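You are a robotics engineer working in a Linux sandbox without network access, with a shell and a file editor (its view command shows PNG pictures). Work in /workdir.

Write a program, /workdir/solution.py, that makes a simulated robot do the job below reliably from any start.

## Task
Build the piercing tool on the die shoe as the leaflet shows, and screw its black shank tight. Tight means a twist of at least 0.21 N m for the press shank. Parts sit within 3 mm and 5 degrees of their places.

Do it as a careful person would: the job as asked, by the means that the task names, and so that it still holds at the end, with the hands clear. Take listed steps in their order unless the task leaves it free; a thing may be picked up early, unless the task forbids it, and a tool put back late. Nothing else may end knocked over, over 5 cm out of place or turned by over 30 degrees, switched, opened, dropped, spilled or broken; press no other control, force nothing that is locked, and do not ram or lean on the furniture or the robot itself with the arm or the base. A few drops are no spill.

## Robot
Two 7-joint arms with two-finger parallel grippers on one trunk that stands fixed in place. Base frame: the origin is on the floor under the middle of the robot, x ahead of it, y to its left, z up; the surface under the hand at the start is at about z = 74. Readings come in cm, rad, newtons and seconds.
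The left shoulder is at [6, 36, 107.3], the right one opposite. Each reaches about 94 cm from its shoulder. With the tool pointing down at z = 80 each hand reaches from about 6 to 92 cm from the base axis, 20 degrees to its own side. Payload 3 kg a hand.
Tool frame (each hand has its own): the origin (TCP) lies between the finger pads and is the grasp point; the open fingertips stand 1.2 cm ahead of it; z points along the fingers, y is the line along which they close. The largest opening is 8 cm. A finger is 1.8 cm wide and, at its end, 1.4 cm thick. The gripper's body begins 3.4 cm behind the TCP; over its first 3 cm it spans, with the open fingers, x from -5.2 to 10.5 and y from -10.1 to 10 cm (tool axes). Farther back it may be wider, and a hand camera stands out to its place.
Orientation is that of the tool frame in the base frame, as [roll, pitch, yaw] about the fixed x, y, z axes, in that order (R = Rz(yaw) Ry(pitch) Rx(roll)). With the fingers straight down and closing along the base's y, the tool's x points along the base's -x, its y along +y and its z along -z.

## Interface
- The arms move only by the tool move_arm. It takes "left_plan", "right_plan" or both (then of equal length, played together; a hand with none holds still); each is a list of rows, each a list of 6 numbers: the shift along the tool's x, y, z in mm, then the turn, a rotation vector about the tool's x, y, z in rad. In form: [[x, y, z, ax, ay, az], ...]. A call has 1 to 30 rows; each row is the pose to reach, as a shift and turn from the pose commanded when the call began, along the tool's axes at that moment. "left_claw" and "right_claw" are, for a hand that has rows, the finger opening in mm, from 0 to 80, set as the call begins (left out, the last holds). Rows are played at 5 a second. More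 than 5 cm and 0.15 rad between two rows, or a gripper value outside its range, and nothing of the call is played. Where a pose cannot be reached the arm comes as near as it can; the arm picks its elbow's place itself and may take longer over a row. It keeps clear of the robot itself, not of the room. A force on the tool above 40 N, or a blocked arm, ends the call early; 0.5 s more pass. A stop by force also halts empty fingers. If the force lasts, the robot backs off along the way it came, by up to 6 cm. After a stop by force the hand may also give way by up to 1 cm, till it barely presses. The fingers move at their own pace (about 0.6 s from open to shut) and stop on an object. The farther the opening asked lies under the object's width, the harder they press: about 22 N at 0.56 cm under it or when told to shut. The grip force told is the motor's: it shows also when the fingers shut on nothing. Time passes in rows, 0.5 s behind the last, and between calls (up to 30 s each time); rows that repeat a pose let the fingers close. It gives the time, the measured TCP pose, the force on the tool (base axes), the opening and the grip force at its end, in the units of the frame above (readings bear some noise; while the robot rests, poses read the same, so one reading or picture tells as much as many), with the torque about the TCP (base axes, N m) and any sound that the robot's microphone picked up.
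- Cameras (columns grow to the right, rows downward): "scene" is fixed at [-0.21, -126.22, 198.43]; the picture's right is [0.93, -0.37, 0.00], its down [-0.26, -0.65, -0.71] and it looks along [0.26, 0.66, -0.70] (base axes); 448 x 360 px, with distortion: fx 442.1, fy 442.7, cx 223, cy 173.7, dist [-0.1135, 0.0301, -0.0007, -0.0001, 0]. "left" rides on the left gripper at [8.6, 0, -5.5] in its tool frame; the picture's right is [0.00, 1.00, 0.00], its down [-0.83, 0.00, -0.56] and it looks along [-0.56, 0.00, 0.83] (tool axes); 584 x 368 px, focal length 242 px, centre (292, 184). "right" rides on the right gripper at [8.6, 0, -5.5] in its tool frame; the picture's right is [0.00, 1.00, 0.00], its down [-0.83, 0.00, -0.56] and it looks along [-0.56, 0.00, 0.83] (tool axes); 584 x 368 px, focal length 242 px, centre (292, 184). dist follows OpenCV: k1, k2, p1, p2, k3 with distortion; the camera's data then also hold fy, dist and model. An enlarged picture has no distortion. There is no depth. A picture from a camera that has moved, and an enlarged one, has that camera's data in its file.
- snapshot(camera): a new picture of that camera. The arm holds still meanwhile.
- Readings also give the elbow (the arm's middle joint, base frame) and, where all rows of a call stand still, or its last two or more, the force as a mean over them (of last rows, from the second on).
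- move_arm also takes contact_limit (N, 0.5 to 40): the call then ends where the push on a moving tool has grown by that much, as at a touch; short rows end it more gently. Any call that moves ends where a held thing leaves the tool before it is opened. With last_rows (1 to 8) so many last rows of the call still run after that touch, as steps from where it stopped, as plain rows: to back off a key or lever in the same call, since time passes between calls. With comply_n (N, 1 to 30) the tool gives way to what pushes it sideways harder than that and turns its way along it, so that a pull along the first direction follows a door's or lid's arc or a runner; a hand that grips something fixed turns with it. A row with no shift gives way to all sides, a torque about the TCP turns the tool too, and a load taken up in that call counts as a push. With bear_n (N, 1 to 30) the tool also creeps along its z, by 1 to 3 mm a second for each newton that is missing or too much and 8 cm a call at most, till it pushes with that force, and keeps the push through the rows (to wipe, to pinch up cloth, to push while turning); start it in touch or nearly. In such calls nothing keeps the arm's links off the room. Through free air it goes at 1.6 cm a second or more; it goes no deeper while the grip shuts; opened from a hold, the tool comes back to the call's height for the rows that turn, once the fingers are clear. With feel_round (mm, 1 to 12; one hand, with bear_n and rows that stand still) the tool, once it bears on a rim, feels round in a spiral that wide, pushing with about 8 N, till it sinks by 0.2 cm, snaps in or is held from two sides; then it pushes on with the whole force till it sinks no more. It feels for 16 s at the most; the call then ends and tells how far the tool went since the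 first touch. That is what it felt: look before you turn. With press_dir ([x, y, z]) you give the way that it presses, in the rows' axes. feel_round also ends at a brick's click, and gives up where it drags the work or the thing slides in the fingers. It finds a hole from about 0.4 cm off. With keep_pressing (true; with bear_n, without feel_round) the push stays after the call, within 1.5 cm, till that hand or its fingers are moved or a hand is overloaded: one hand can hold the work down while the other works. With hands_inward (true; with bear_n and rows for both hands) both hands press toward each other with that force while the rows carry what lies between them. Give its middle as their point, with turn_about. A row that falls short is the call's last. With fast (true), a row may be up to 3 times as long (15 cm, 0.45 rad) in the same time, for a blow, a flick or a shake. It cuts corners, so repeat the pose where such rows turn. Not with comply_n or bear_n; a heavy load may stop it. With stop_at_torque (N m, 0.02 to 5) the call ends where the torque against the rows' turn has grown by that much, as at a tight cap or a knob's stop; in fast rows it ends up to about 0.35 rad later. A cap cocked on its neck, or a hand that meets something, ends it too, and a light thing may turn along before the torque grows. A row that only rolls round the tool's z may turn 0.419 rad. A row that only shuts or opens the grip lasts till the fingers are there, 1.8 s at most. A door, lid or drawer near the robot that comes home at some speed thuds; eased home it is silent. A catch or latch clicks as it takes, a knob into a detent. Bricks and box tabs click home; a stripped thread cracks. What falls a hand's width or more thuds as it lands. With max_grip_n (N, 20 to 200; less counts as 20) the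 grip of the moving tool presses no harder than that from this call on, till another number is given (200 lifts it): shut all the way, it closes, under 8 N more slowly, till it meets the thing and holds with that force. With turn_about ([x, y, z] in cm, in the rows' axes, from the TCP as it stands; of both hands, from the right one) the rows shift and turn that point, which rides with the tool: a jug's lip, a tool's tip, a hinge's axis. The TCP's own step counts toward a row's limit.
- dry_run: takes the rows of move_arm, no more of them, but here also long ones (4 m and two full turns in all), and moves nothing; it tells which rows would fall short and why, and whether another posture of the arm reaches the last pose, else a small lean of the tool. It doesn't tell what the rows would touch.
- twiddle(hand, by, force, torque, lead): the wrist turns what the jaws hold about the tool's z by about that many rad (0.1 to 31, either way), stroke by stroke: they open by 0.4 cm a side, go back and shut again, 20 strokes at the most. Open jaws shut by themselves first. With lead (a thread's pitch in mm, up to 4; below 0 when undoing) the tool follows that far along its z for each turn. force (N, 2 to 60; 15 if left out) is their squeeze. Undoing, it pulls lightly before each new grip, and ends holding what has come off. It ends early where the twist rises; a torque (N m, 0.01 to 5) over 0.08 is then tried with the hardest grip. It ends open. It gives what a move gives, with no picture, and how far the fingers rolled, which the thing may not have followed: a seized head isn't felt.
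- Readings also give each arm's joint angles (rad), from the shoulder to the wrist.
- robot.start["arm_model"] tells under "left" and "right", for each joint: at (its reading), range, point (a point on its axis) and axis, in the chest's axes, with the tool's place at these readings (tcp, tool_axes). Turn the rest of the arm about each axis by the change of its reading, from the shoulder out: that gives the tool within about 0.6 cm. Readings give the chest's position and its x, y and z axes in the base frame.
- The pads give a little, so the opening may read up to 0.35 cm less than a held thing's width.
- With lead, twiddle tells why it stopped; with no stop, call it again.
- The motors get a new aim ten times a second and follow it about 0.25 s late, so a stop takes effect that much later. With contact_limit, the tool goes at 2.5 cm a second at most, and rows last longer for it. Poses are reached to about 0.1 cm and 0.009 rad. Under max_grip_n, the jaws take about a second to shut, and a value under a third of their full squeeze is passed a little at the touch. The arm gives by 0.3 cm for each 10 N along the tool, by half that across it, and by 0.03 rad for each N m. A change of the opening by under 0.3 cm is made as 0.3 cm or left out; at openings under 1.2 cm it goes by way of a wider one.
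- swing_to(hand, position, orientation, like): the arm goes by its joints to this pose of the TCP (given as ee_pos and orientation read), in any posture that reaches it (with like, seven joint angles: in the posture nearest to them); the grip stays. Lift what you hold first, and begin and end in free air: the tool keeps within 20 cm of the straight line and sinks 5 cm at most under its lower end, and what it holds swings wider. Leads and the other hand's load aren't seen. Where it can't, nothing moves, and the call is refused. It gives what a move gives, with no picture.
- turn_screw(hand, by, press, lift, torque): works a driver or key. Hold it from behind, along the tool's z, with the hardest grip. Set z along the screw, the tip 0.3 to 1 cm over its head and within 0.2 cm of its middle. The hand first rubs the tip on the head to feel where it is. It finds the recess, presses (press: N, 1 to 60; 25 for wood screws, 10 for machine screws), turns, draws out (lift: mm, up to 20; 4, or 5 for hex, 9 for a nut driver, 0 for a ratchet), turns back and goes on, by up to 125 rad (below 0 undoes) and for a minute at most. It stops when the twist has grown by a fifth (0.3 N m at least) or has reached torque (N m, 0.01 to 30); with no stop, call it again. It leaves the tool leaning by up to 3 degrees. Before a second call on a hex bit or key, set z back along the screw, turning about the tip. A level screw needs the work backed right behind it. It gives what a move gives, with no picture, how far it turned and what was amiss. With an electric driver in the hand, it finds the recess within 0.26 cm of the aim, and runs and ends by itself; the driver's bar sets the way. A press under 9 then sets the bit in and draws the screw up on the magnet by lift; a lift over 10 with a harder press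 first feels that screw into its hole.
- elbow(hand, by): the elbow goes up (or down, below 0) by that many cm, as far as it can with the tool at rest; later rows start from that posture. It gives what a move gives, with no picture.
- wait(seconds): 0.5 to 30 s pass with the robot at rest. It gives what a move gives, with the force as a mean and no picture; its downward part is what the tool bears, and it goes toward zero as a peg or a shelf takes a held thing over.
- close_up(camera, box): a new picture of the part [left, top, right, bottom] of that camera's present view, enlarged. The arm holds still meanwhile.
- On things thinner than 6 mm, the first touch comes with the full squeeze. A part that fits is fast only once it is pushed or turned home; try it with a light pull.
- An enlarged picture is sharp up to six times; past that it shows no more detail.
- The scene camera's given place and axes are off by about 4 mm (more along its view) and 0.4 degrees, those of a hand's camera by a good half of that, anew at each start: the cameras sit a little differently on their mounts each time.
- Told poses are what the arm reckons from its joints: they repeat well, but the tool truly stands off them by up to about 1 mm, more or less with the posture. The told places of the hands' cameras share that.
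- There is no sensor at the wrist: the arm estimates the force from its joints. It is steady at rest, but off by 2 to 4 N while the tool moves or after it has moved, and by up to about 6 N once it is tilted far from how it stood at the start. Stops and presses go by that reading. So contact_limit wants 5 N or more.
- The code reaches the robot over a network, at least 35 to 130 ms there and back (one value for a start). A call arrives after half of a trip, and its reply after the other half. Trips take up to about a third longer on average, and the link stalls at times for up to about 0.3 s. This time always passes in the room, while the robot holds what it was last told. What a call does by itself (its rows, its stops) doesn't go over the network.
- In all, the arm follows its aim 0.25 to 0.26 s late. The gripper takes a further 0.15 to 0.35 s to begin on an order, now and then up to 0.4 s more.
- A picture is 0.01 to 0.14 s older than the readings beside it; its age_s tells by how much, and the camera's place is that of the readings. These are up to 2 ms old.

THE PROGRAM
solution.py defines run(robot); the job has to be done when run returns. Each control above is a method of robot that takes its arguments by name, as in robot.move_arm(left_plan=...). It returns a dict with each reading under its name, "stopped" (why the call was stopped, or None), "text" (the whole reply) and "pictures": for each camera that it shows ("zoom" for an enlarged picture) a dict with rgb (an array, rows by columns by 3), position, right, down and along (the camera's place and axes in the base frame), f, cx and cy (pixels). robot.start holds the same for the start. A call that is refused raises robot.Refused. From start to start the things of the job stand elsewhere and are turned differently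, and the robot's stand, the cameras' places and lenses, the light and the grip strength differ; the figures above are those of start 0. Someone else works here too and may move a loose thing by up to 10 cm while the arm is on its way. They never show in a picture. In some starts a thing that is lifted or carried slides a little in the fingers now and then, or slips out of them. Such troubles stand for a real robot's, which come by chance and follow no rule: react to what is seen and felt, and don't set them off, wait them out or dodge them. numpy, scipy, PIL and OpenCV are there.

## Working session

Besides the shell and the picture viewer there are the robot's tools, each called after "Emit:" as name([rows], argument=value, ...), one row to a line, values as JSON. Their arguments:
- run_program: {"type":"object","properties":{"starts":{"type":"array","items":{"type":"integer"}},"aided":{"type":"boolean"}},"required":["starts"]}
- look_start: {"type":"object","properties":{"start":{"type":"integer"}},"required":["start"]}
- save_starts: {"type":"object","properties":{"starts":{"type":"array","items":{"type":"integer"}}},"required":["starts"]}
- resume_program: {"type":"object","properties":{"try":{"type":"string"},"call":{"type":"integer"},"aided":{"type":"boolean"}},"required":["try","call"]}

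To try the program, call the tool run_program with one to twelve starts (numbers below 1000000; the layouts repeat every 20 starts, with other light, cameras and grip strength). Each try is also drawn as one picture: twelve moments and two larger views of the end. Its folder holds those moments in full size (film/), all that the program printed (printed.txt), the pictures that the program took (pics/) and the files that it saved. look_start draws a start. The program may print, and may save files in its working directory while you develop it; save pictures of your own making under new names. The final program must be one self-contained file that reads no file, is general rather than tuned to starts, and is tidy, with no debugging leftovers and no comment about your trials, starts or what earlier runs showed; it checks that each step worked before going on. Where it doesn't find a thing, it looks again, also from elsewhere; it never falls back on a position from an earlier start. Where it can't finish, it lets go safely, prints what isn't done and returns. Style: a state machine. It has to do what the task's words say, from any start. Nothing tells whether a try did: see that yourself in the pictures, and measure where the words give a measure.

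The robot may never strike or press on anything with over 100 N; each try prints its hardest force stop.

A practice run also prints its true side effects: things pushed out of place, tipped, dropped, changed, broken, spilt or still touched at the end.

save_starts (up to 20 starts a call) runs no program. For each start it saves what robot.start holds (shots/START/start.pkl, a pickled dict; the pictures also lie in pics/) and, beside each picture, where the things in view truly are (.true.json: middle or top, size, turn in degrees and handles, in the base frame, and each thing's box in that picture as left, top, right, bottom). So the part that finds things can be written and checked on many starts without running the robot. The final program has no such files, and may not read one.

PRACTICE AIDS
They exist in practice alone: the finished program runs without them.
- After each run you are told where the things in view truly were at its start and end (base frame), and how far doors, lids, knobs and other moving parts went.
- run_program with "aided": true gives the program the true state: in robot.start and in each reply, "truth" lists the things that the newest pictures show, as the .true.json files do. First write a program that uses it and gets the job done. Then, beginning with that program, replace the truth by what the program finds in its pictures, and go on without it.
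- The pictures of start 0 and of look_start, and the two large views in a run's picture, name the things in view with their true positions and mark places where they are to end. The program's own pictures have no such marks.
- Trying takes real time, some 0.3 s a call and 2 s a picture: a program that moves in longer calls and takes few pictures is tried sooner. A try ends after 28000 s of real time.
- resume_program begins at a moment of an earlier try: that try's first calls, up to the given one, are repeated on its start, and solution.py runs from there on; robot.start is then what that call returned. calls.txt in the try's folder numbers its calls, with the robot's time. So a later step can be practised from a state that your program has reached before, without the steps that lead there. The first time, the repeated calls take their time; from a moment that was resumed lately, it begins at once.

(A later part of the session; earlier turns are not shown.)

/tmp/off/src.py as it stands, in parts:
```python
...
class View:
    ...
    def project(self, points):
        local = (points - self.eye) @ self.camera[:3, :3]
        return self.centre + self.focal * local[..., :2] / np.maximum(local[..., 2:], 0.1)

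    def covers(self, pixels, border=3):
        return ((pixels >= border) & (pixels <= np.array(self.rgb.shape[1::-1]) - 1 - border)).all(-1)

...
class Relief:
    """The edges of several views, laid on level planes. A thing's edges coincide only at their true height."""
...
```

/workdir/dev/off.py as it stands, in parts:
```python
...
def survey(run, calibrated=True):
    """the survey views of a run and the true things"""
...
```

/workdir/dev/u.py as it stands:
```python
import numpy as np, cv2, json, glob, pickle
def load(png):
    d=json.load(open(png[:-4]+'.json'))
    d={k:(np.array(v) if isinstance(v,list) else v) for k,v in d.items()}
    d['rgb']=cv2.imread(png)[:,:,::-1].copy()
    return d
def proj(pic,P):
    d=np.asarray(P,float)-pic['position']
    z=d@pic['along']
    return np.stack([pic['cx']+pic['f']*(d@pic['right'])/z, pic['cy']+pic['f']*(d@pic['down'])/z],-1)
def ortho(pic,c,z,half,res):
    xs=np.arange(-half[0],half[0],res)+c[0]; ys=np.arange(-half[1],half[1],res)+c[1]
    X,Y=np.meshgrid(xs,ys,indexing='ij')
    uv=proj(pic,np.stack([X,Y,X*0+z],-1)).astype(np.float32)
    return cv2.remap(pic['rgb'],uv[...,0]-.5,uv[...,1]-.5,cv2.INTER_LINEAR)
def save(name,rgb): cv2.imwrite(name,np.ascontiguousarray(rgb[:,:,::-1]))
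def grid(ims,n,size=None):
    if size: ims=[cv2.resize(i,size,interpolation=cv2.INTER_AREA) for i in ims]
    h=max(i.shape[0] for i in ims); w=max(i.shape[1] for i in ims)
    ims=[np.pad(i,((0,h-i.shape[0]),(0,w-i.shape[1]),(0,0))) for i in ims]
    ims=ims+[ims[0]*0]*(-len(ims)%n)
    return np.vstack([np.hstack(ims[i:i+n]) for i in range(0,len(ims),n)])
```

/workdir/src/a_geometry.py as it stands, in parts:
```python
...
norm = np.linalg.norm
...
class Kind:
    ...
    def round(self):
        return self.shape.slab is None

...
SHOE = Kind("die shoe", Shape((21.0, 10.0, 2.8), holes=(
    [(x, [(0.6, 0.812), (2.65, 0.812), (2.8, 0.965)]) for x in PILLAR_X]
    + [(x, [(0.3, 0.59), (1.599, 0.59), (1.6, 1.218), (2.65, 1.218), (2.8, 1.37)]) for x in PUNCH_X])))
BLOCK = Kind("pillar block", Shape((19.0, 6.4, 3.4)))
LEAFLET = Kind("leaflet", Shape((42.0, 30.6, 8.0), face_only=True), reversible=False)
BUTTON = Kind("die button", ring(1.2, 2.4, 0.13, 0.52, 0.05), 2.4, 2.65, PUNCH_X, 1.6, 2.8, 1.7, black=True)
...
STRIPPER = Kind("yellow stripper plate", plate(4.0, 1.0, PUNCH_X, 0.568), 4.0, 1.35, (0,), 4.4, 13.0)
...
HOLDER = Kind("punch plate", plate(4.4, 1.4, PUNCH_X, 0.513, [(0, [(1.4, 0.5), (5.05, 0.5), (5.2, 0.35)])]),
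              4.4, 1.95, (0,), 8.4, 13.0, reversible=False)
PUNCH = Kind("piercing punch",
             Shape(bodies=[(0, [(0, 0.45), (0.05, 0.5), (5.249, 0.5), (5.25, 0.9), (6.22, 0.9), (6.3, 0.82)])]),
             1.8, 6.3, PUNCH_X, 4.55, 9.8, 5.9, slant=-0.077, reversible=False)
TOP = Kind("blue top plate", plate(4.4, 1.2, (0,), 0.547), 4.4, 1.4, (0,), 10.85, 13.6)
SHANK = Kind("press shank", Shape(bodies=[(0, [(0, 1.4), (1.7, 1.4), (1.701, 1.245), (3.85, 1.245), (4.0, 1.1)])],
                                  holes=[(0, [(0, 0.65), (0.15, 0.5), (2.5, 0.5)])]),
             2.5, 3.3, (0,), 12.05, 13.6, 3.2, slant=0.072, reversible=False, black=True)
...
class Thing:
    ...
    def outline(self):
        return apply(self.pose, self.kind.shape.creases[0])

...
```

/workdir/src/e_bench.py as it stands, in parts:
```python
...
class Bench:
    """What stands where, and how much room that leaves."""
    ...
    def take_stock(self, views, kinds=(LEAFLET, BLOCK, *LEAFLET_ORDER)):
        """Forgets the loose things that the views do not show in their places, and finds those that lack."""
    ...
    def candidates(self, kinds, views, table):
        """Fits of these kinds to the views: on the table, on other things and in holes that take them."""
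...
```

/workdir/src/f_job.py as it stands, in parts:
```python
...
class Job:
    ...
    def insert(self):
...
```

```bash
cd /workdir; cat src/f_job.py
```

```text
# ------------------------------------------------------------------------------------- the job


class Setback(Exception):
    """A step did not work out; the job goes on after a fresh look."""


class Job:
    """A state machine: each state is a method that returns the next one."""

    MOST_SETBACKS = 8       # in one step of the leaflet

    def __init__(self, robot):
        self.robot = robot
        self.hands = [Hand(robot, "left"), Hand(robot, "right")]
        self.hand = None        # the hand at work; the other one is parked
        self.bench = Bench()
        self.steps = list(STEPS)
        self.grasp = None       # how the part being worked on is taken
        self.grip = None        # its pose in the tool frame, while it is held
        self.spin = 0.0         # the turn about its own axis with which it goes in
        self.shots = []         # the pictures of the first survey
        self.setbacks = []

    def run(self):
        state = self.survey
        while state:
            state = self.step(state)

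    def step(self, state):
        try:
            return state()
        except (Setback, self.robot.Refused) as setback:
            self.setbacks.append(str(setback))
            if state in (self.give_up, self.finish):
                return None
            return self.recover if len(self.setbacks) <= self.MOST_SETBACKS else self.give_up

    @property
    def part(self):
        return self.grasp and self.grasp.part

    @property
    def others(self):
        return self.bench.besides(self.part)

    # ---- getting about

    def route(self, goal):
        """Straight up, across as low as the things on the way allow, and straight down to the goal."""
        hand = self.hand
        skin, things, margin, stride = gripper_skin(round(hand.opening))[::2], self.bench.things, 8.0, 4.0
        if self.grip is not None:
            skin, things = np.r_[skin, apply(self.grip, self.part.kind.shape.surface)], self.others
            margin, stride = 2.5, 3.0
        path = [hand.aim] + hand.between([raised_to(goal, hand.aim[2, 3])], stride)
        heights = np.array([self.bench.clear_height(pose, skin, things, margin) for pose in path])
        heights[[0, -1]] = np.maximum(heights[[0, -1]], (hand.aim[2, 3], goal[2, 3]))
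        apart = abs(np.subtract.outer(np.arange(len(path)), np.arange(len(path))))
        heights = (heights - 2.5 * np.maximum(0, apart - 1)).max(1)
        return [raised_to(pose, height) for pose, height in zip(path, heights)] + [goal]

    def go(self, *poses, **options):
        arrived = self.hand.move(*poses, **options)
        if self.grip is not None and not self.holding():
            raise Setback(f"the {self.part.kind.name} slipped out")
        if not arrived:
            raise Setback("the arm was stopped on its way")

    def travel(self, goal):
        self.go(*self.route(goal), settle=1)

    def reaches(self, goal):
        return self.hand.reaches(self.route(goal))

    def park(self, hand):
        hand.park(self.bench.top + 30)

    def rise(self, height, **options):
        """Goes straight up, if the TCP is less high than that over the table."""
        aim = self.hand.aim
        return self.hand.move(raised_to(aim, max(aim[2, 3], self.bench.top + height)), **options)

    def use(self, hand):
        if self.hand not in (None, hand):
            self.park(self.hand)
        self.hand = hand
        if hand.shoe is not None:
            correction = hand.shoe @ inverse(self.bench.shoe.pose)
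            for thing in self.bench.things:
                thing.pose = correction @ thing.pose
            self.bench.top = hand.shoe[2, 3]

    # ---- looking

    def shoot_from(self, x, y, pitch, height=40):
        """A picture of the table from a camera at that place, the fingers cut off."""
        hand = self.hand
        leaning = tool_pose((0, 0, 0), 0, pitch)
        hand.move(shifted(leaning, (x, y, self.bench.top + height) - apply(leaning, hand.mount[:3, 3])), settle=2)
        return hand, hand.picture((110, 20, 474, 250))

    def sweep(self):
        """Pictures of the whole table, from other places after each setback."""
        shots = []
        aside, height = (0, 6, -6)[len(self.setbacks) % 3], (40, 36)[len(self.setbacks) % 2]
        stations = [(33, 0.42), (44, 0.25), (53, 0.08)]
        for hand in sorted(self.hands, key=lambda hand: hand is not self.hand):
            self.use(hand)
            self.rise(30)
            shots += [self.shoot_from(x, hand.sign * 36 + aside, pitch, height) for x, pitch in stations]
            shots += [self.shoot_from(x, hand.sign * 12 + aside, pitch, height) for x, pitch in stations[::-1]]
        return shots

    def take_stock(self, shots, *kinds):
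        self.bench.take_stock([hand.view_of(picture) for hand, picture in shots], *kinds)

    def survey(self):
        for hand in self.hands:
            self.park(hand)
        self.bench = Bench()
        self.shots = self.sweep()
        self.take_stock(self.shots, [SHOE])
        if not self.bench.all_of(SHOE):
            raise Setback("the die shoe was not found")
        return self.calibrate

    def calibrate(self):
        """Each hand looks at the shoe's holes from several sides, to learn where its camera truly sits."""
        for hand in sorted(self.hands, key=lambda hand: hand is not self.hand):
            self.use(hand)
            shoe, shots = self.bench.shoe.pose, []
            for yaw, pitch, height in ((0, 0.55, 18), (-1.6, 0, 17), (0, 0, 12), (1.1, 0, 17), (0, -0.2, 17)):
                pose = tool_pose(shoe[:3, 3] + height * Z, hand.bearing(shoe) + hand.sign * yaw, pitch)
                hand.move(pose, settle=3)
                for side in (-1, 1):
                    holes = apply(shoe, np.array([(side * x, 0, 2.8) for x in (PUNCH_X[1], PILLAR_X[1])]))
                    shots.append((hand.picture(hand.box_round(holes, 2.0)), hand.pose))
            if not hand.calibrate(shots, shoe):
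                raise Setback("the die shoe could not be measured")
            self.bench.shoe.pose, self.bench.top = hand.shoe, hand.shoe[2, 3]
        self.take_stock(self.shots)
        if self.bench.lacking():
            raise Setback(f"the {self.bench.lacking()[0].name} was not found")
        places = np.array([thing.middle[:2] for thing in self.bench.things if thing.kind is not LEAFLET])
        self.bench.area = places.min(0), places.max(0)
        return self.next_step

    def look_at(self, thing):
        """Close views of a thing from where the hand is."""
        if thing.kind.round:
            return [self.hand.look(thing.outline, 1.2)]
        along = thing.kind.shape.creases[0, :, 0]
        return [self.hand.look(thing.outline[side * along > -1], 0.8) for side in (-1, 1)]

    def measure(self, thing, reach):
        """Looks closely at a loose thing and updates its pose."""
        sighting = Sighting(thing, self.look_at(thing), self.bench.besides(thing))
        turns = thing.lying or not thing.kind.round
        sighting.search([X, Y], reach, Z, turns * reach / thing.kind.shape.extent)
        lean = 0.02 if thing.kind is PILLAR else 0.002
        sighting.refine([0.3, 0.3, 0.03, lean, lean, 0.05 * turns])
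        if sighting.score < SEEN:
            raise Setback(f"the {thing.kind.name} is not where it was")
        thing.pose = sighting.pose

    def holding(self):
        return self.grip is not None and -0.8 < self.hand.opening - self.grasp.width < 0.5

    def measure_grip(self):
        """Looks at how the part sits between the fingers."""
        kind = self.part.kind
        view = self.hand.look(Thing(kind, self.hand.pose @ self.grip).outline, 1.0)
        squash = np.diag([1, min(1, (self.hand.opening + 0.1) / self.grasp.width) if kind is SPRING else 1, 1, 1])
        across, closing, along = view.tool[:3, :3].T
        sighting = Sighting(Thing(kind, view.tool @ squash @ self.grip), [view])
        sighting.search([across, along], 0.8, closing, 0.1)
        sighting.refine([0.2, 0.03, 0.2, 0.005, 0.05, 0.005], view.tool)
        if sighting.score < SEEN:
            raise Setback(f"the {kind.name} is not seen in the fingers")
        self.grip = inverse(view.tool @ squash) @ sighting.pose

    # ---- picking

    def next_step(self):
        if not self.steps:
            return self.finish
        if self.bench.lacking():
            raise Setback(f"the {self.bench.lacking()[0].name} was not found")
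        kind = self.steps[0][0]
        parts = [part for part in self.bench.all_of(kind) if part.loose]
        for step in self.steps[:len(parts)]:
            for part in parts:
                offset = (part.pose - self.bench.seat(*step))[:3, 3]
                if norm(offset[:2]) < 0.5 and not part.lying:
                    self.steps.sort(key=lambda other: other != step)
                    self.grasp = Grasp(part, SEAT, tool_pose(kind.grip * Z))
                    return self.resume
        if self.steps[0] == (PILLAR, PILLAR_X[0]):
            for part in self.bench.things:
                if part.loose and part.kind is not PILLAR and self.bench.will_be_hemmed_in(part):
                    if self.choose([part], MOVE):
                        return self.approach
        if self.choose(parts) or self.choose(self.in_the_way(parts[0]), MOVE):
            return self.approach
        raise Setback(f"there is no way to take the {kind.name}")

    def resume(self):
        """Goes on with a part that was found in or over its seat."""
        part, seat = self.part, self.seat()
        self.use(min(self.hands, key=lambda hand: hand.strain(tool_pose(seat[:3, 3]))))
        if part.kind in (BUTTON, PILLAR):
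            return self.press
        if part.kind is not SHANK and part.pose[2, 3] < seat[2, 3] + 0.5 and len(self.setbacks) < 3:
            self.hand.set_fingers(8)
            self.travel(tool_pose(np.r_[seat[:2, 3], self.bench.top + 21], (0.8, -0.8)[len(self.setbacks) % 2]))
            return self.check
        if self.choose([part]):
            return self.approach
        raise Setback(f"there is no way to take the {part.kind.name}")

    def in_the_way(self, part):
        """The loose things without which there would be room to take this part."""
        return [thing for thing in self.bench.besides(part) if thing.loose and thing.distance(part.middle) < 14
                and self.bench.free_grasps(part, self.bench.besides(part, thing))]

    def choose(self, parts, aim=None):
        """Settles on a hand and a grasp for one of these parts; False if there is none."""
        options = []
        for part in parts:
            for grasp in self.bench.free_grasps(part, self.bench.besides(part)):
                if aim and grasp.aim == SEAT:
                    grasp.aim = aim
                for hand in self.hands:
                    cost = grasp.cost + hand.strain(grasp.pose) + 0.25 * (hand is not self.hand)
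                    if grasp.aim == SEAT:
                        cost += hand.strain(tool_pose(self.seat()[:3, 3]))
                    options.append((cost, hand, grasp))
        for _, hand, grasp in sorted(options, key=lambda option: option[0])[:30]:
            self.use(hand)
            if self.reaches(grasp.pose):
                self.grasp = grasp
                return True
        return False

    def approach(self):
        pose = self.grasp.pose
        self.hand.set_fingers(self.grasp.opening)
        self.travel(tool_pose(np.r_[pose[:2, 3], max(self.bench.top + 15, pose[2, 3] + 7)], tool_angles(pose)[0]))
        self.measure(self.part, 1.0)
        return self.take

    def take(self):
        hand, part = self.hand, self.part
        self.go(shifted(self.grasp.pose, 4.5 * Z), settle=1)
        self.measure(part, 0.5)
        pose = self.grasp.pose
        pose = tool_pose(pose[:3, 3], *tool_angles(pose)[:2] * (1, part.lying))
        self.go(shifted(pose, 3 * Z))
        self.go(pose, shift=0.5, contact_limit=12)
        hand.set_fingers(0, max_grip_n=20 if part.kind is SPRING else 200)
        self.grip = inverse(hand.pose @ spin(-self.grasp.skew)) @ part.pose
        self.grip[1, 3] -= Thing(part.kind, self.grip).middle[1]
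        self.go(shifted(hand.aim, 3.5 * Z), shift=0.8)
        return self.carry if self.grasp.aim == SEAT else self.put_down

    # ---- putting

    def let_go(self):
        hand = self.hand
        hand.set_fingers(self.grasp.width + SLACK)
        self.grip = None
        back = hand.pose @ make_pose(-2 * Z)
        self.go(back, raised_to(back, max(self.bench.top + 17.5, back[2, 3] + 4)), shift=2.5, settle=1)

    def put_down(self):
        """Sets the part down where it can be taken well: upright if it was scooped up, else as it was."""
        hand, part, bench = self.hand, self.part, self.bench
        if self.grasp.aim != STAND:     # a scooped part shows the camera its end alone
            self.measure_grip()
        lying = part.lying and self.grasp.aim != STAND
        if self.grasp.aim == STAND and self.grip[0, 2] < 0:
            self.grip = self.grip @ make_pose(part.kind.shape.height * Z, turn(0, np.pi))
        options = []
        for cost, pose in bench.spots(part, lying):
            cost += hand.strain(pose @ inverse(self.grip))
            if lying:
                cost += hand.strain(tool_pose(pose[:3, 3], heading(-pose[:3, 2]), SCOOP))
            options.append((cost, pose))
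        rated = []
        for cost, pose in sorted(options, key=lambda option: option[0])[:400]:
            tool = self.setting_down(pose)
            cost += bench.crowding(tool, self.grasp.width + SLACK, self.others, 0.8)
            if cost < np.inf:
                later = bench.free_grasps(Thing(part.kind, pose), self.others + bench.finished_tool(part.kind))
                rated.append((cost + min([grasp.cost for grasp in later if grasp.aim != MOVE] + [9]), tool, pose))
            if len(rated) == 25:
                break
        for _, tool, pose in sorted(rated, key=lambda option: option[0]):
            if self.reaches(tool):
                self.travel(shifted(tool, 1.2 * Z))
                hand.move(shifted(tool, -0.1 * Z), shift=0.25, contact_limit=8)
                part.pose = pose
                self.let_go()
                return self.next_step
        raise Setback(f"there is no room to put the {part.kind.name} down")

    def setting_down(self, pose):
        """The tool pose that sets the held part down there; a short part is left to settle by itself."""
        tool = pose @ inverse(self.grip)
        if apply(tool, gripper_skin(4.0))[:, 2].min() < self.bench.top + 0.3 and tool_angles(tool)[1] > 0.9:
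            tool = tool_pose(tool[:3, 3], tool_angles(tool)[0], 0.87)
        return shifted(tool, max(0, self.bench.top + 0.15 - apply(tool, gripper_skin(4.0))[:, 2].min()) * Z)

    def seat(self):
        """Where the part of the present step belongs."""
        kind, x = self.steps[0]
        seat = self.bench.seat(kind, x)
        if kind in (PUNCH, SHANK):
            seat[:2, 3] += (self.bench.all_of(HOLDER)[0].pose - self.bench.shoe.pose)[:2, 3]
        return seat

    def home(self):
        """The tool pose in which the held part sits in its seat."""
        return self.seat() @ spin(self.spin) @ inverse(self.grip)

    def carry(self):
        hand, kind, bench = self.hand, self.part.kind, self.bench
        options = []
        for self.spin in np.arange(24) * np.pi / 12 if kind.round else (0, np.pi):
            pose = bench.lowest_clear(self.home(), kind, self.others)
            cost = bench.crowding(pose, kind.width + SLACK, self.others, 0.2) + hand.strain(pose) + pose[2, 3]
            options.append((cost + 0.3 * abs(tool_angles(pose)[0]), self.spin, pose))
        for _, self.spin, pose in sorted(options, key=lambda option: option[0])[:6]:
            if self.reaches(pose):
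                self.travel(shifted(self.home(), (kind.entry - kind.seat + 2.0) * Z))
                return self.screw if kind is SHANK else self.insert
        return self.put_down

    def line_up(self):
        """Brings the part just over its hole or pillar; returns the tool pose in which they meet."""
        kind = self.part.kind
        self.measure_grip()
        entry = shifted(self.home(), (kind.entry - kind.seat) * Z)
        self.go(shifted(entry, 1.1 * Z))
        self.go(shifted(entry, 0.4 * Z))
        return entry

    def insert(self):
        hand, part = self.hand, self.part
        for _ in range(3):
            entry = self.line_up()
            end = self.bench.lowest_clear(self.home(), part.kind, self.others)
            hand.move(end, shift=0.2 if part.kind is BUTTON else 0.35, contact_limit=8 if part.kind is BUTTON else 12)
            short, depth = hand.pose[2, 3] - end[2, 3], entry[2, 3] - hand.pose[2, 3]
            tight = depth > {BUTTON: 0.17, PILLAR: 1.2}.get(part.kind, np.inf)
            if tight or short < 0.4:
                part.pose = self.seat()
                self.let_go()
                return self.press if tight and short > 0.25 else self.check
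            self.go(shifted(entry, 1.8 * Z), shift=0.8, settle=1)
        raise Setback(f"the {part.kind.name} does not go in")

    def press(self):
        """Pushes a tight part home with the shut fingertips, slowly, since it creeps in."""
        hand, part = self.hand, self.part
        top = apply(self.seat(), part.kind.shape.height * Z)
        home = tool_pose(top + FINGERTIP * Z, tool_angles(hand.aim)[0])
        hand.set_fingers(0)
        self.travel(shifted(home, 1.5 * Z))
        hand.move(shifted(home, 0.3 * Z), shift=0.15, settle=2)
        for _ in range(12):
            force, short = hand.read("ft_force")[2], hand.pose[2, 3] - home[2, 3]
            if force > (20 if short < 0.08 else 35) or short < -0.4 or hand.reading["stopped"]:
                break
            hand.move(shifted(hand.aim, -0.18 * Z), settle=3)
        self.go(shifted(home, 2 * Z), raised_to(home, max(self.bench.top + 17.5, home[2, 3] + 4)), settle=1)
        hand.set_fingers(part.kind.width + SLACK)
        if abs(short) > 0.2:
            raise Setback(f"the {part.kind.name} could not be pressed home")
        return self.check

    def check(self):
        part = self.part
        seat = Thing(part.kind, self.seat())
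        sighting = Sighting(seat, self.look_at(seat), self.others).search([Z], 2.0).search([X, Y, Z], 0.15)
        sighting.refine([0.05, 0.05, 0.2, 0.01, 0.01, 0.005 * (not part.kind.round)])
        if sighting.score < SEEN:
            raise Setback(f"the {part.kind.name} is not in its place")
        part.pose = sighting.pose
        if part.pose[2, 3] > seat.pose[2, 3] + 0.3:
            raise Setback(f"the {part.kind.name} is not home")
        part.built_in = True
        self.steps.pop(0)
        self.setbacks = []
        return self.next_step

    def screw(self):
        hand = self.hand
        entry = self.line_up()
        hand.move(shifted(entry, -1.3 * Z), shift=0.15, contact_limit=7)
        self.grip = None
        for _ in range(4):
            hand.note(self.robot.twiddle(hand=hand.side, by=31, force=22, torque=0.3, lead=1.5))
            if "rose to the torque" in hand.reading["text"]:
                break
        self.part.pose = self.seat()
        self.probe() if hasattr(self, 'probe') else 0
        self.let_go()
        return self.check

    # ---- when something goes wrong

    def recover(self):
        """Gets the hand clear and takes a fresh look: round the hand first, then over the whole table."""
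        hand, bench = self.hand, self.bench
        if bench.area is None:
            return self.survey
        if self.holding():
            self.hand.move(shifted(hand.aim, 1.5 * Z), shift=1.0)
            return self.put_down
        x, y, _ = hand.pose[:3, 3]
        if self.grasp:
            hand.set_fingers(max(hand.opening, self.grasp.opening))
            bench.things = [thing for thing in bench.things if thing is not self.part or thing.built_in]
        self.grasp = self.grip = None
        self.rise(30)
        x = np.clip(x - 4, 36, bench.shoe.pose[0, 3] + 6)
        shots = [self.shoot_from(x + dx, y + hand.sign * dy, pitch, 34)
                 for dx, dy, pitch in ((-4, -9, 0.35), (5, 0, 0.42), (-4, 9, 0.3))]
        self.take_stock(shots)
        if bench.lacking():
            self.take_stock(self.sweep())
        self.park(self.hand)
        return self.next_step

    def give_up(self):
        print("Not done:", ", ".join(kind.name for kind, _ in self.steps), "-", self.setbacks[-1])
        if self.holding():
            self.hand.move(raised_to(self.hand.aim, self.bench.top + 1.5), shift=0.4, contact_limit=8)
            self.let_go()
        return self.finish

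    def finish(self):
        self.park(self.hand)


def run(robot):
    Job(robot).run()
```

```bash
cd /workdir; cat dev/hooks.py dev/off.py dev/probe.py dev/noscrew.py t.py fits.py; ls runs
```

```text
# ======================================================================= dev hooks
import pickle, time, traceback, sys
np.set_printoptions(precision=2, suppress=True, linewidth=200)
_LOG = open('log.txt', 'w')
_SIGHT = []
def log(*a):
    print(*a, file=_LOG, flush=True)
def _fmt(T):
    return f"{T[:3,3]} rv{Rotation.from_matrix(T[:3,:3]).as_rotvec()*100}"
class Spy:
    def __init__(s, robot):
        s.r = robot; s.start = robot.start; s.Refused = robot.Refused; s.n = 0; s.truth = robot.start.get('truth'); s.t = 0
    def __getattr__(s, name):
        f = getattr(s.r, name)
        def call(**k):
            try: o = f(**k)
            except s.Refused as e: log('REFUSED', name, e); print('refused', e); s.n += 1; raise
            s.n += 1
            if o.get('truth'): s.truth = o['truth']
            s.t = o.get('time', s.t)
            side = k.get('hand') or ('left' if 'left_plan' in k else 'right')
            opts = {a: b for a, b in k.items() if not a.endswith('_plan')}
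            if name == 'dry_run':
                if 'every row' not in o['text']: log(f'    #{s.n} dry {side}', o['text'][:150])
            elif name in ('close_up', 'snapshot'):
                for p in o['pictures'].values(): p['n'] = s.n; p['truth'] = o.get('truth')
            else:
                extra = [l for l in o['text'].split('\n') if not l.startswith(('time', 'left_', 'right_', 'chest', 'left joints', 'right joints'))]
                extra = [l.replace('; the commanded pose now lies on the row\'s line, as far along as the tool got', '').replace('the force on the tool changed by as much as was asked', 'contact') for l in extra]
                T = make_pose(o[side + '_ee_pos'], Rotation.from_euler('xyz', o[side + '_orientation']).as_matrix())
                log(f"    #{s.n} {o['time']:.0f}s {name if name!='move_arm' else ''} {side[0]} {opts or ''} p{T[:3,3]} a{tool_angles(T)*(1,100,100)} F{np.array(o[side+'_ft_force'])} T{np.array(o[side+'_torque'])} o{o[side+'_opening']} g{o[side+'_gripper_force']} el{o[side+'_elbow'][2]:.0f}", *extra)
            return o
        return call
_refine = Sighting.refine
def refine(self, spread, frame=None):
    before = self.__dict__.get('first')
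    out = _refine(self, spread, frame)
    if sys._getframe(1).f_code.co_name not in ('calibrate',):
        d = self.pose[:3, 3] - self.first[:3, 3]
        rv = Rotation.from_matrix(self.pose[:3, :3] @ inverse(self.first[:3, :3])).as_rotvec()
        log(f"  SEE {sys._getframe(1).f_code.co_name} {self.kind.name} sc {self.score:.2f} n {[e.shape[1] for _, e in self.shown]} at {self.pose[:3,3]} d {d} r {rv*100}")
        for k, (v, e) in enumerate(self.shown[:2]):
            im = v.rgb[:, :, ::-1].copy()
            for u in v.project(apply(self.pose, e[0])): cv2.circle(im, tuple(np.round(u * 16).astype(int)), 14, (0, 255, 0), -1, cv2.LINE_AA, 4)
            cv2.putText(im, f"{JOB.robot.n} {sys._getframe(1).f_code.co_name} {self.score:.2f}", (3, 18), 0, .6, (255, 255, 0), 2)
            cv2.imwrite(f'fit_{JOB.robot.n:04d}_{k}.jpg', im)
    return out
Sighting.refine = refine
_sinit = Sighting.__init__
def sinit(self, thing, *a, **k):
    self.first = thing.pose; _sinit(self, thing, *a, **k)
Sighting.__init__ = sinit
_cal = Hand.calibrate
def cal(self, *a):
    ok = _cal(self, *a); log('CAL', self.side, ok, 'mount', self.mount[:3, 3], 'off', self.offset, 'lens', _fmt(self.lens), 'shoe', _fmt(self.shoe) if ok else None); return ok
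Hand.calibrate = cal
_mg = Job.measure_grip
def mg(self, *a):
    g = self.grip.copy(); ok = _mg(self, *a)
    log('  GRIP', self.grip[:3, 3], 'was', g[:3, 3], 'turn', Rotation.from_matrix(self.grip[:3, :3] @ g[:3, :3].T).as_rotvec() * 100)
    return ok
Job.measure_grip = mg
_view_of = Hand.view_of
VIEWS = []
def view_of(self, picture):
    v = _view_of(self, picture); VIEWS.append((picture.get('n'), self.side, v.camera, v.tool, v.opening, v.focal, v.centre)); return v
Hand.view_of = view_of
NAMES = {'guide pillar': PILLAR, 'die button': BUTTON, 'bronze pillar collar': COLLAR, 'red rubber spring': SPRING, 'piercing punch': PUNCH, 'yellow stripper plate': STRIPPER,
         'punch plate': HOLDER, 'blue top plate': TOP, 'press shank': SHANK, 'die shoe': SHOE, 'pillar block': BLOCK, 'leaflet': LEAFLET}
def true_thing(t):
    k = NAMES[t['name']]; yaw = np.radians(t['yaw'])
    if k is LEAFLET:
        R = turn(yaw, 0, np.radians(60)); foot = np.array([t['centre'][0], t['centre'][1], 74]) - turn(yaw) @ (0, 9.65, 0)
        return Thing(k, make_pose(foot + R @ (0, 15.3, -8), R))
    R = turn(yaw, np.radians(t['tilt']))
    return Thing(k, make_pose(np.array(t['centre']) - R[:, 2] * k.shape.height / 2, R))
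import io, base64, zlib
RESUME = None
class _P(pickle.Pickler):
    def persistent_id(s, o):
        if isinstance(o, Kind): return ('g', [k for k, v in globals().items() if v is o][0])
        if isinstance(o, Spy): return ('robot',)
        if isinstance(o, type) and globals().get(o.__name__) is o and o.__module__ == Job.__module__: return ('g', o.__name__)
        if isinstance(o, np.ndarray) and o.size > 100000: return ('zeros', o.shape)
class _U(pickle.Unpickler):
    def persistent_load(s, p):
        return globals()[p[1]] if p[0] == 'g' else s.robot if p[0] == 'robot' else np.zeros(p[1], np.uint8)
SNAPS = {}
def snap(job, state):
    b = io.BytesIO(); _P(b, 4).dump((job, state.__name__)); SNAPS.setdefault(job.robot.n, zlib.compress(b.getvalue()))
def run(robot):
    global JOB
    spy = Spy(robot)
    if RESUME:
        u = _U(io.BytesIO(zlib.decompress(base64.b64decode(RESUME[1])))); u.robot = spy; spy.n = RESUME[0]
        job, name = u.load(); state = getattr(job, name)
        spy.start = {**job.hands[0].reading, **robot.start, 'pictures': {h.side: h.whole_view for h in job.hands}}
        for k, v in Job(spy).__dict__.items(): job.__dict__.setdefault(k, v)
        for h in job.hands:
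            for k, v in Hand(spy, h.side).__dict__.items(): h.__dict__.setdefault(k, v)
            if 'left_ee_pos' in robot.start: h.reading = robot.start
    else:
        job = Job(spy); state = job.survey
    JOB = job
    t0 = time.time()
    try:
        while state:
            log(f'STATE {state.__name__} {job.part.kind.name + " " + job.grasp.aim if job.part else ""} #{job.robot.n} real {time.time()-t0:.0f} cpu {time.process_time():.0f}')
            snap(job, state)
            if STOP and STOP(job, state): break
            state = job.step(state) if hasattr(job, 'step') else state()
    except Exception as e:
        log(traceback.format_exc()); print('FAILED', repr(e))
    pickle.dump(VIEWS, open('views.pkl', 'wb')); pickle.dump(SNAPS, open('snaps.pkl', 'wb'))
STOP = lambda job, state: len(job.setbacks) > 3
_Sinit = Setback.__init__
def _si(self, *a): _Sinit(self, *a); log('SETBACK', *a); print('setback', JOB.robot.n, *a)
Setback.__init__ = _si
"""offline helper: exec the current sources, load state snapshots"""
import glob, os, pickle, zlib, io, sys, numpy as np
os.makedirs('/tmp/off', exist_ok=True); os.chdir('/tmp/off')
sys.path.insert(0, '/workdir/dev')
import types
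M = types.ModuleType('solution'); sys.modules['solution'] = M
_src = ''.join(open(f).read() for f in sorted(glob.glob('/workdir/src/[a-z]_*.py'))) + open('/workdir/dev/hooks.py').read()
open('/tmp/off/src.py', 'w').write(_src)
exec(compile(_src, '/tmp/off/src.py', 'exec'), M.__dict__)
globals().update({k: v for k, v in M.__dict__.items() if not k.startswith('__')})
def rundir(run): return glob.glob(f'/workdir/runs/{run}*')[0]
def snapshot(run, call):
    s = pickle.load(open(rundir(run) + '/snaps.pkl', 'rb'))
    u = M._U(io.BytesIO(zlib.decompress(s[call]))); u.robot = types.SimpleNamespace(n=0)
    job, name = u.load(); M.JOB = job
    return job
import cv2
def views_of(run):
    d = rundir(run); out = {}
    for n, side, camera, tool, opening, focal, centre in pickle.load(open(d + '/views.pkl', 'rb')):
        out[n] = (side, camera, tool, opening, focal, centre)
    return out
def view(run, n, vs=None):
    side, camera, tool, opening, focal, centre = (vs or views_of(run))[n]
    f = zoom_files(run)[n]
    return View({'rgb': cv2.imread(f)[:, :, ::-1].copy(), 'f': focal, 'cx': centre[0] + .5, 'cy': centre[1] + .5}, camera, tool, opening)

def zoom_files(run):
    d = rundir(run)
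    calls = [int(l.split()[0]) for l in open(d + '/calls.txt') if 'close_up' in l]
    files = sorted(glob.glob(d + '/pics/*_zoom.png'), key=lambda f: int(os.path.basename(f).split('_')[0]))
    return dict(zip(calls[::-1], files[::-1]))
def survey(run, calibrated=True):
    """the survey views of a run and the true things"""
    d = rundir(run); sv = pickle.load(open(d + '/survey.pkl', 'rb')); vs = {}
    for n, *rest in pickle.load(open(d + '/views.pkl', 'rb')):
        if calibrated or n not in vs: vs[n] = rest
    truth = {}
    for _, n, tr in sv:
        for t in tr or []: truth[t['name'], round(t['centre'][0]), round(t['centre'][1])] = t
    return [view(run, n, vs) for _, n, _ in sv], [true_thing(t) for t in truth.values() if t['name'] in NAMES], list(truth.values())
def draw(v, things, others=()):
    im = v.rgb[:, :, ::-1].copy()
    for t in things:
        e = v.visible_edges(t, others)
        if e.shape[1]:
            for u in v.project(apply(t.pose, e[0])): cv2.circle(im, tuple(np.round(u * 16).astype(int)), 9, (0, 255, 0), -1, cv2.LINE_AA, 4)
    return im
from u import grid
def probe(self):
    h = self.hand
    log(h.reading['text'])
    h.move(shifted(h.aim, -0.6 * Z), settle=3)
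    h.set_fingers(0, max_grip_n=200); h.move(h.aim, settle=4)
    for k in range(7):
        h.move(h.aim @ spin(0.02), settle=4)
    h.set_fingers(3.5); h.move(h.aim, settle=4)
Job.probe = probe
_STOP = STOP
STOP = lambda job, state: _STOP(job, state) or state.__name__ == 'screw'
import sys,re,time; sys.path.insert(0,'/workdir/dev')
from off import *
for r in sys.argv[1:]:
    v0,things,_=survey(r,False); vs,_,_=survey(r)
    b=Bench(); t0=time.time(); b.take_stock(v0,[SHOE]); t1=time.time(); b.take_stock(vs)
    out=[]
    for t in b.things:
        u=min([u for u in things if u.kind is t.kind],key=lambda u:norm(u.middle-t.middle),default=None)
        out.append(f"{t.kind.name.split()[-1]}{'L'*bool(t.lying)} {b.sight(t,vs).score*100:.0f}:{norm((u.middle-t.middle)[:2]) if u else -1:.1f}")
    print(r,f'{t1-t0:.0f}+{time.time()-t1:.0f}s',[k.name for k in b.lacking()],*out,sep=', ')
import sys,glob,cv2,numpy as np
sys.path.insert(0,'/workdir/dev'); from u import *
d=glob.glob(f'/workdir/runs/{sys.argv[1]}*')[0]; lo=int(sys.argv[2]); hi=int(sys.argv[3])
fs=[f for f in sorted(glob.glob(d+'/fit_*.jpg')) if lo<=int(f.split('fit_')[1][:4])<=hi]
n=int(sys.argv[4]) if len(sys.argv)>4 else 3
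cv2.imwrite('/workdir/pics/m.png',grid([cv2.imread(f) for f in fs],n,(438,276) if len(fs)>6 else None)); print(len(fs))
002_start1
003_start0
004_start0
005_start9
006_start9
007_start16
008_start5
009_start5
010_start5
011_start5
012_start5
013_start5
014_start5
015_start5
016_start5
017_start0
017_start12
018_start0
019_start0
020_start21
021_start21
022_start22
```

```bash
cd /workdir; cat > t.py <<'EOF'
import sys,re,time; sys.path.insert(0,'/workdir/dev')
from off import *
ims=[]
for r in sys.argv[1:]:
    vs,things,_=survey(r)
    b=Bench(); b.take_stock(vs,[SHOE]); b.take_stock(vs,[LEAFLET,BLOCK,STRIPPER,HOLDER,TOP])
    table=Relief(vs,b.top)
    for kind in (BUTTON,SHANK,PUNCH):
        out=[]
        for s in b.candidates([kind],vs,table):
            t=Thing(kind,s.pose)
            u=min(things,key=lambda u:norm(u.middle-t.middle))
            d=[]
            for v,_ in s.shown:
                px=v.project(t.filling); px=px[v.covers(px)].round().astype(int)
                if len(px): d.append(np.mean(v.rgb[px[:,1],px[:,0],0]<0.5*np.median(v.rgb[...,0])))
            out.append((s.score,f"{'L'*bool(t.lying)}{s.score*100:.0f}/d{np.mean(d or [0])*100:.0f}/n{len(s.shown)}/z{t.outline[:,2].min():.0f}:{u.kind.name.split()[-1]}{norm((u.middle-t.middle)[:2]):.1f}"))
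        print(r,kind.name,*[o for _,o in sorted(out)[::-1][:6]])
EOF
python3 t.py 022 020 019 017_start12
```

```text
022 die button 82/d81/n4/z74:button0.1 73/d76/n3/z74:button0.1 61/d28/n4/z74:spring0.2 60/d31/n4/z74:spring0.2 60/d35/n6/z74:collar0.3 57/d40/n4/z74:collar0.1
022 press shank 62/d32/n4/z74:spring0.1 60/d19/n6/z74:spring0.1 L40/d88/n4/z74:shank0.1 L29/d68/n4/z74:button0.7 17/d100/n2/z74:collar10.4 16/d98/n2/z74:button11.5
022 piercing punch 71/d3/n4/z74:punch0.1 66/d1/n4/z74:punch0.0 L30/d22/n4/z74:block8.0 25/d55/n5/z74:collar0.4 L24/d40/n4/z74:shank0.6 22/d9/n4/z74:collar2.0
020 die button 80/d78/n6/z74:button0.1 79/d69/n5/z74:button0.2 60/d27/n4/z74:spring0.2 59/d38/n2/z74:collar0.1 53/d35/n4/z74:collar0.2 L35/d43/n2/z74:collar0.1
020 press shank 62/d28/n4/z74:spring0.4 L54/d81/n6/z74:shank0.1 52/d32/n4/z74:spring0.3 23/d71/n6/z74:button0.6 22/d99/n2/z74:button11.1 L13/d100/n2/z74:plate28.6
020 piercing punch 70/d1/n2/z74:punch0.1 70/d2/n4/z74:punch0.1 L40/d70/n2/z74:pillar2.9 38/d0/n3/z77:pillar0.7 31/d20/n2/z75:plate9.1 29/d16/n4/z74:spring2.3
019 die button 79/d99/n4/z74:button0.2 70/d45/n2/z74:button0.1 64/d47/n2/z74:collar0.1 60/d33/n2/z74:spring0.2 53/d26/n5/z74:spring0.1 L45/d97/n4/z74:button0.0
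019 press shank 59/d35/n2/z74:spring0.3 54/d21/n6/z74:spring0.4 L41/d78/n2/z74:shank0.0 33/d38/n2/z75:plate6.5 31/d89/n4/z74:button0.1 L30/d49/n2/z74:button1.0
019 piercing punch 75/d15/n2/z74:punch0.1 70/d69/n2/z74:plate5.7 62/d2/n6/z74:punch0.2 55/d66/n2/z75:plate5.5 28/d39/n2/z74:plate6.7 L26/d5/n2/z75:plate8.2
017_start12 die button 88/d72/n4/z74:button0.1 83/d67/n4/z74:button0.1 64/d48/n2/z74:collar0.1 58/d48/n2/z74:collar0.0 58/d33/n4/z74:spring0.2 57/d34/n3/z74:spring0.1
017_start12 press shank 63/d33/n4/z74:spring0.1 L50/d82/n2/z74:shank0.1 31/d36/n3/z74:spring0.2 30/d50/n2/z74:collar0.4 24/d65/n4/z74:button0.3 L23/d46/n2/z74:collar1.0
017_start12 piercing punch 69/d0/n4/z74:punch0.1 69/d1/n4/z74:punch0.0 55/d47/n2/z74:plate5.2 42/d42/n2/z75:plate4.8 32/d33/n3/z74:plate7.4 L31/d36/n2/z74:plate6.2
```

```bash
cd /workdir; grep -n "STATE" runs/019*/log.txt | tail -14; n=$(grep "STATE carry press" runs/019*/log.txt | tail -1 | sed 's/.*#\([0-9]*\).*/\1/'); awk -v lo=$n '{ if (match($0,/#[0-9]+/)) n=substr($0,RSTART+1,RLENGTH-1)+0; if (n>=lo) print }' runs/019*/log.txt | cut -c1-420
```

```text
421:STATE take press shank move #382 real 499 cpu 25
428:STATE put_down press shank move #388 real 506 cpu 25
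436:STATE next_step press shank move #395 real 522 cpu 28
437:STATE approach press shank stand #396 real 522 cpu 28
441:STATE take press shank stand #399 real 524 cpu 28
448:STATE put_down press shank stand #405 real 531 cpu 28
455:STATE next_step press shank stand #411 real 547 cpu 31
456:STATE approach press shank seat #412 real 548 cpu 31
460:STATE take press shank seat #415 real 551 cpu 31
467:STATE carry press shank seat #421 real 557 cpu 31
469:STATE screw press shank seat #423 real 562 cpu 31
481:STATE check press shank seat #433 real 1147 cpu 32
483:STATE next_step press shank seat #434 real 1148 cpu 32
484:STATE finish press shank seat #434 real 1148 cpu 32
    #421 582s  l  p[23.63 -8.02 80.8 ] a[-2.09 -0.5  -0.06] F[ 0.7 -1.9 -0.7] T[ 0.19  0.07 -0.11] o2.48 g21.8 el130
STATE carry press shank seat #421 real 557 cpu 31
    #423 587s  l  p[ 41.96 -15.09  92.9 ] a[-0.01 -0.2  -0.16] F[ 1.4  1.6 -0.8] T[-0.31  0.31 -0.02] o2.48 g21.6 el132
STATE screw press shank seat #423 real 562 cpu 31
  SEE measure_grip press shank sc 0.83 n [151] at [ 42.1  -15.08  89.51] d [ 0.16 -0.01 -0.04] r [-0.05 -0.61  0.  ]
  GRIP [-0.16 -0.    3.38] was [0.01 0.   3.34] turn [ 0.05 -0.61  0.  ]
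    #425 588s  l  p[ 41.86 -15.04  92.01] a[ 0.   -0.2  -0.16] F[-0.9 -0.8 -0.7] T[ 0.06 -0.02  0.14] o2.48 g22.5 el131
    #426 589s  l  p[ 41.87 -15.09  91.37] a[0.   0.5  0.16] F[ 0.8  0.1 -1.2] T[-0.18  0.17  0.25] o2.48 g21.9 el131
    #427 591s  l {'contact_limit': 7} p[ 41.89 -15.06  90.59] a[0.   0.2  0.16] F[1.9 0.  1.3] T[-0.01  0.02  0.24] o2.48 g21.7 el131
    #428 654s twiddle l {'hand': 'left', 'by': 31, 'force': 22, 'torque': 0.3, 'lead': 1.5} p[ 41.88 -15.05  90.03] a[ 1.38 -0.4  -1.06] F[-1.3 -0.1  0.6] T[-0.1  -0.16 -0.04] o3.96 g0.1 el127 fingers rolled: 20.595 strokes: 7
    #429 708s twiddle l {'hand': 'left', 'by': 31, 'force': 22, 'torque': 0.3, 'lead': 1.5} p[ 41.86 -14.95  89.96] a[-2.27  0.9   0.16] F[ 0.6 -0.1  0.7] T[ 0.01  0.18 -0.02] o3.84 g0.1 el131 fingers rolled: 9.495 strokes: 6 stopped: the twist at the wrist rose to the torque asked for
    #430 720s twiddle l {'hand': 'left', 'by': 31, 'force': 22, 'torque': 0.3, 'lead': 1.5} p[ 41.88 -14.95  89.97] a[-2.31  0.7   0.06] F[-0.5 -0.2  0.8] T[ 0.02 -0.01 -0.09] o3.84 g0.0 el131 fingers rolled: 0.035 strokes: 2 stopped: the twist at the wrist rose to the torque asked for
    #431 733s twiddle l {'hand': 'left', 'by': 31, 'force': 22, 'torque': 0.3, 'lead': 1.5} p[ 41.87 -14.97  89.96] a[-2.68  0.9  -0.16] F[ 0.8 -0.5  1. ] T[-0.03  0.   -0.04] o3.84 g0.0 el131 fingers rolled: 0.297 strokes: 2 stopped: the twist at the wrist rose to the torque asked for
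    #432 734s  l {'left_claw': 32.0} p[ 41.87 -14.97  89.96] a[-2.68  0.9  -0.16] F[ 0.7 -0.5  1.1] T[-0.03  0.   -0.04] o3.24 g0.1 el131
    #433 735s  l  p[ 41.9  -14.92  95.98] a[-2.68  0.9  -0.16] F[-0.7  1.1 -0.5] T[-0.13 -0.07 -0.2 ] o3.24 g0.1 el133
STATE check press shank seat #433 real 1147 cpu 32
  SEE check press shank sc 0.80 n [225] at [ 41.87 -15.02  86.07] d [-0.04  0.02  0.06] r [-0.99  0.34  0.  ]
STATE next_step press shank seat #434 real 1148 cpu 32
STATE finish press shank seat #434 real 1148 cpu 32
    #435 741s  l  p[ 37.76  62.   109.29] a[ 0.    0.4  -0.04] F[-0.1  1.1  2.5] T[-0.18  0.02 -0.07] o3.24 g0.1 el139
    #436 743s swing_to l {'hand': 'left', 'position': [38.0, 62.0, 109.29], 'orientation': [3.141592653589793, 0.0, 3.141592653589793], 'like': [-0.218, -0.469, -0.417, 2.449, -0.204, 1.138, -0.511]} p[ 38.    62.01 109.3 ] a[ 0.    0.4  -0.04] F[-0.4  0.2  1.2] T[-0.11  0.02  0.14] o3.24 g0.0 el139
```

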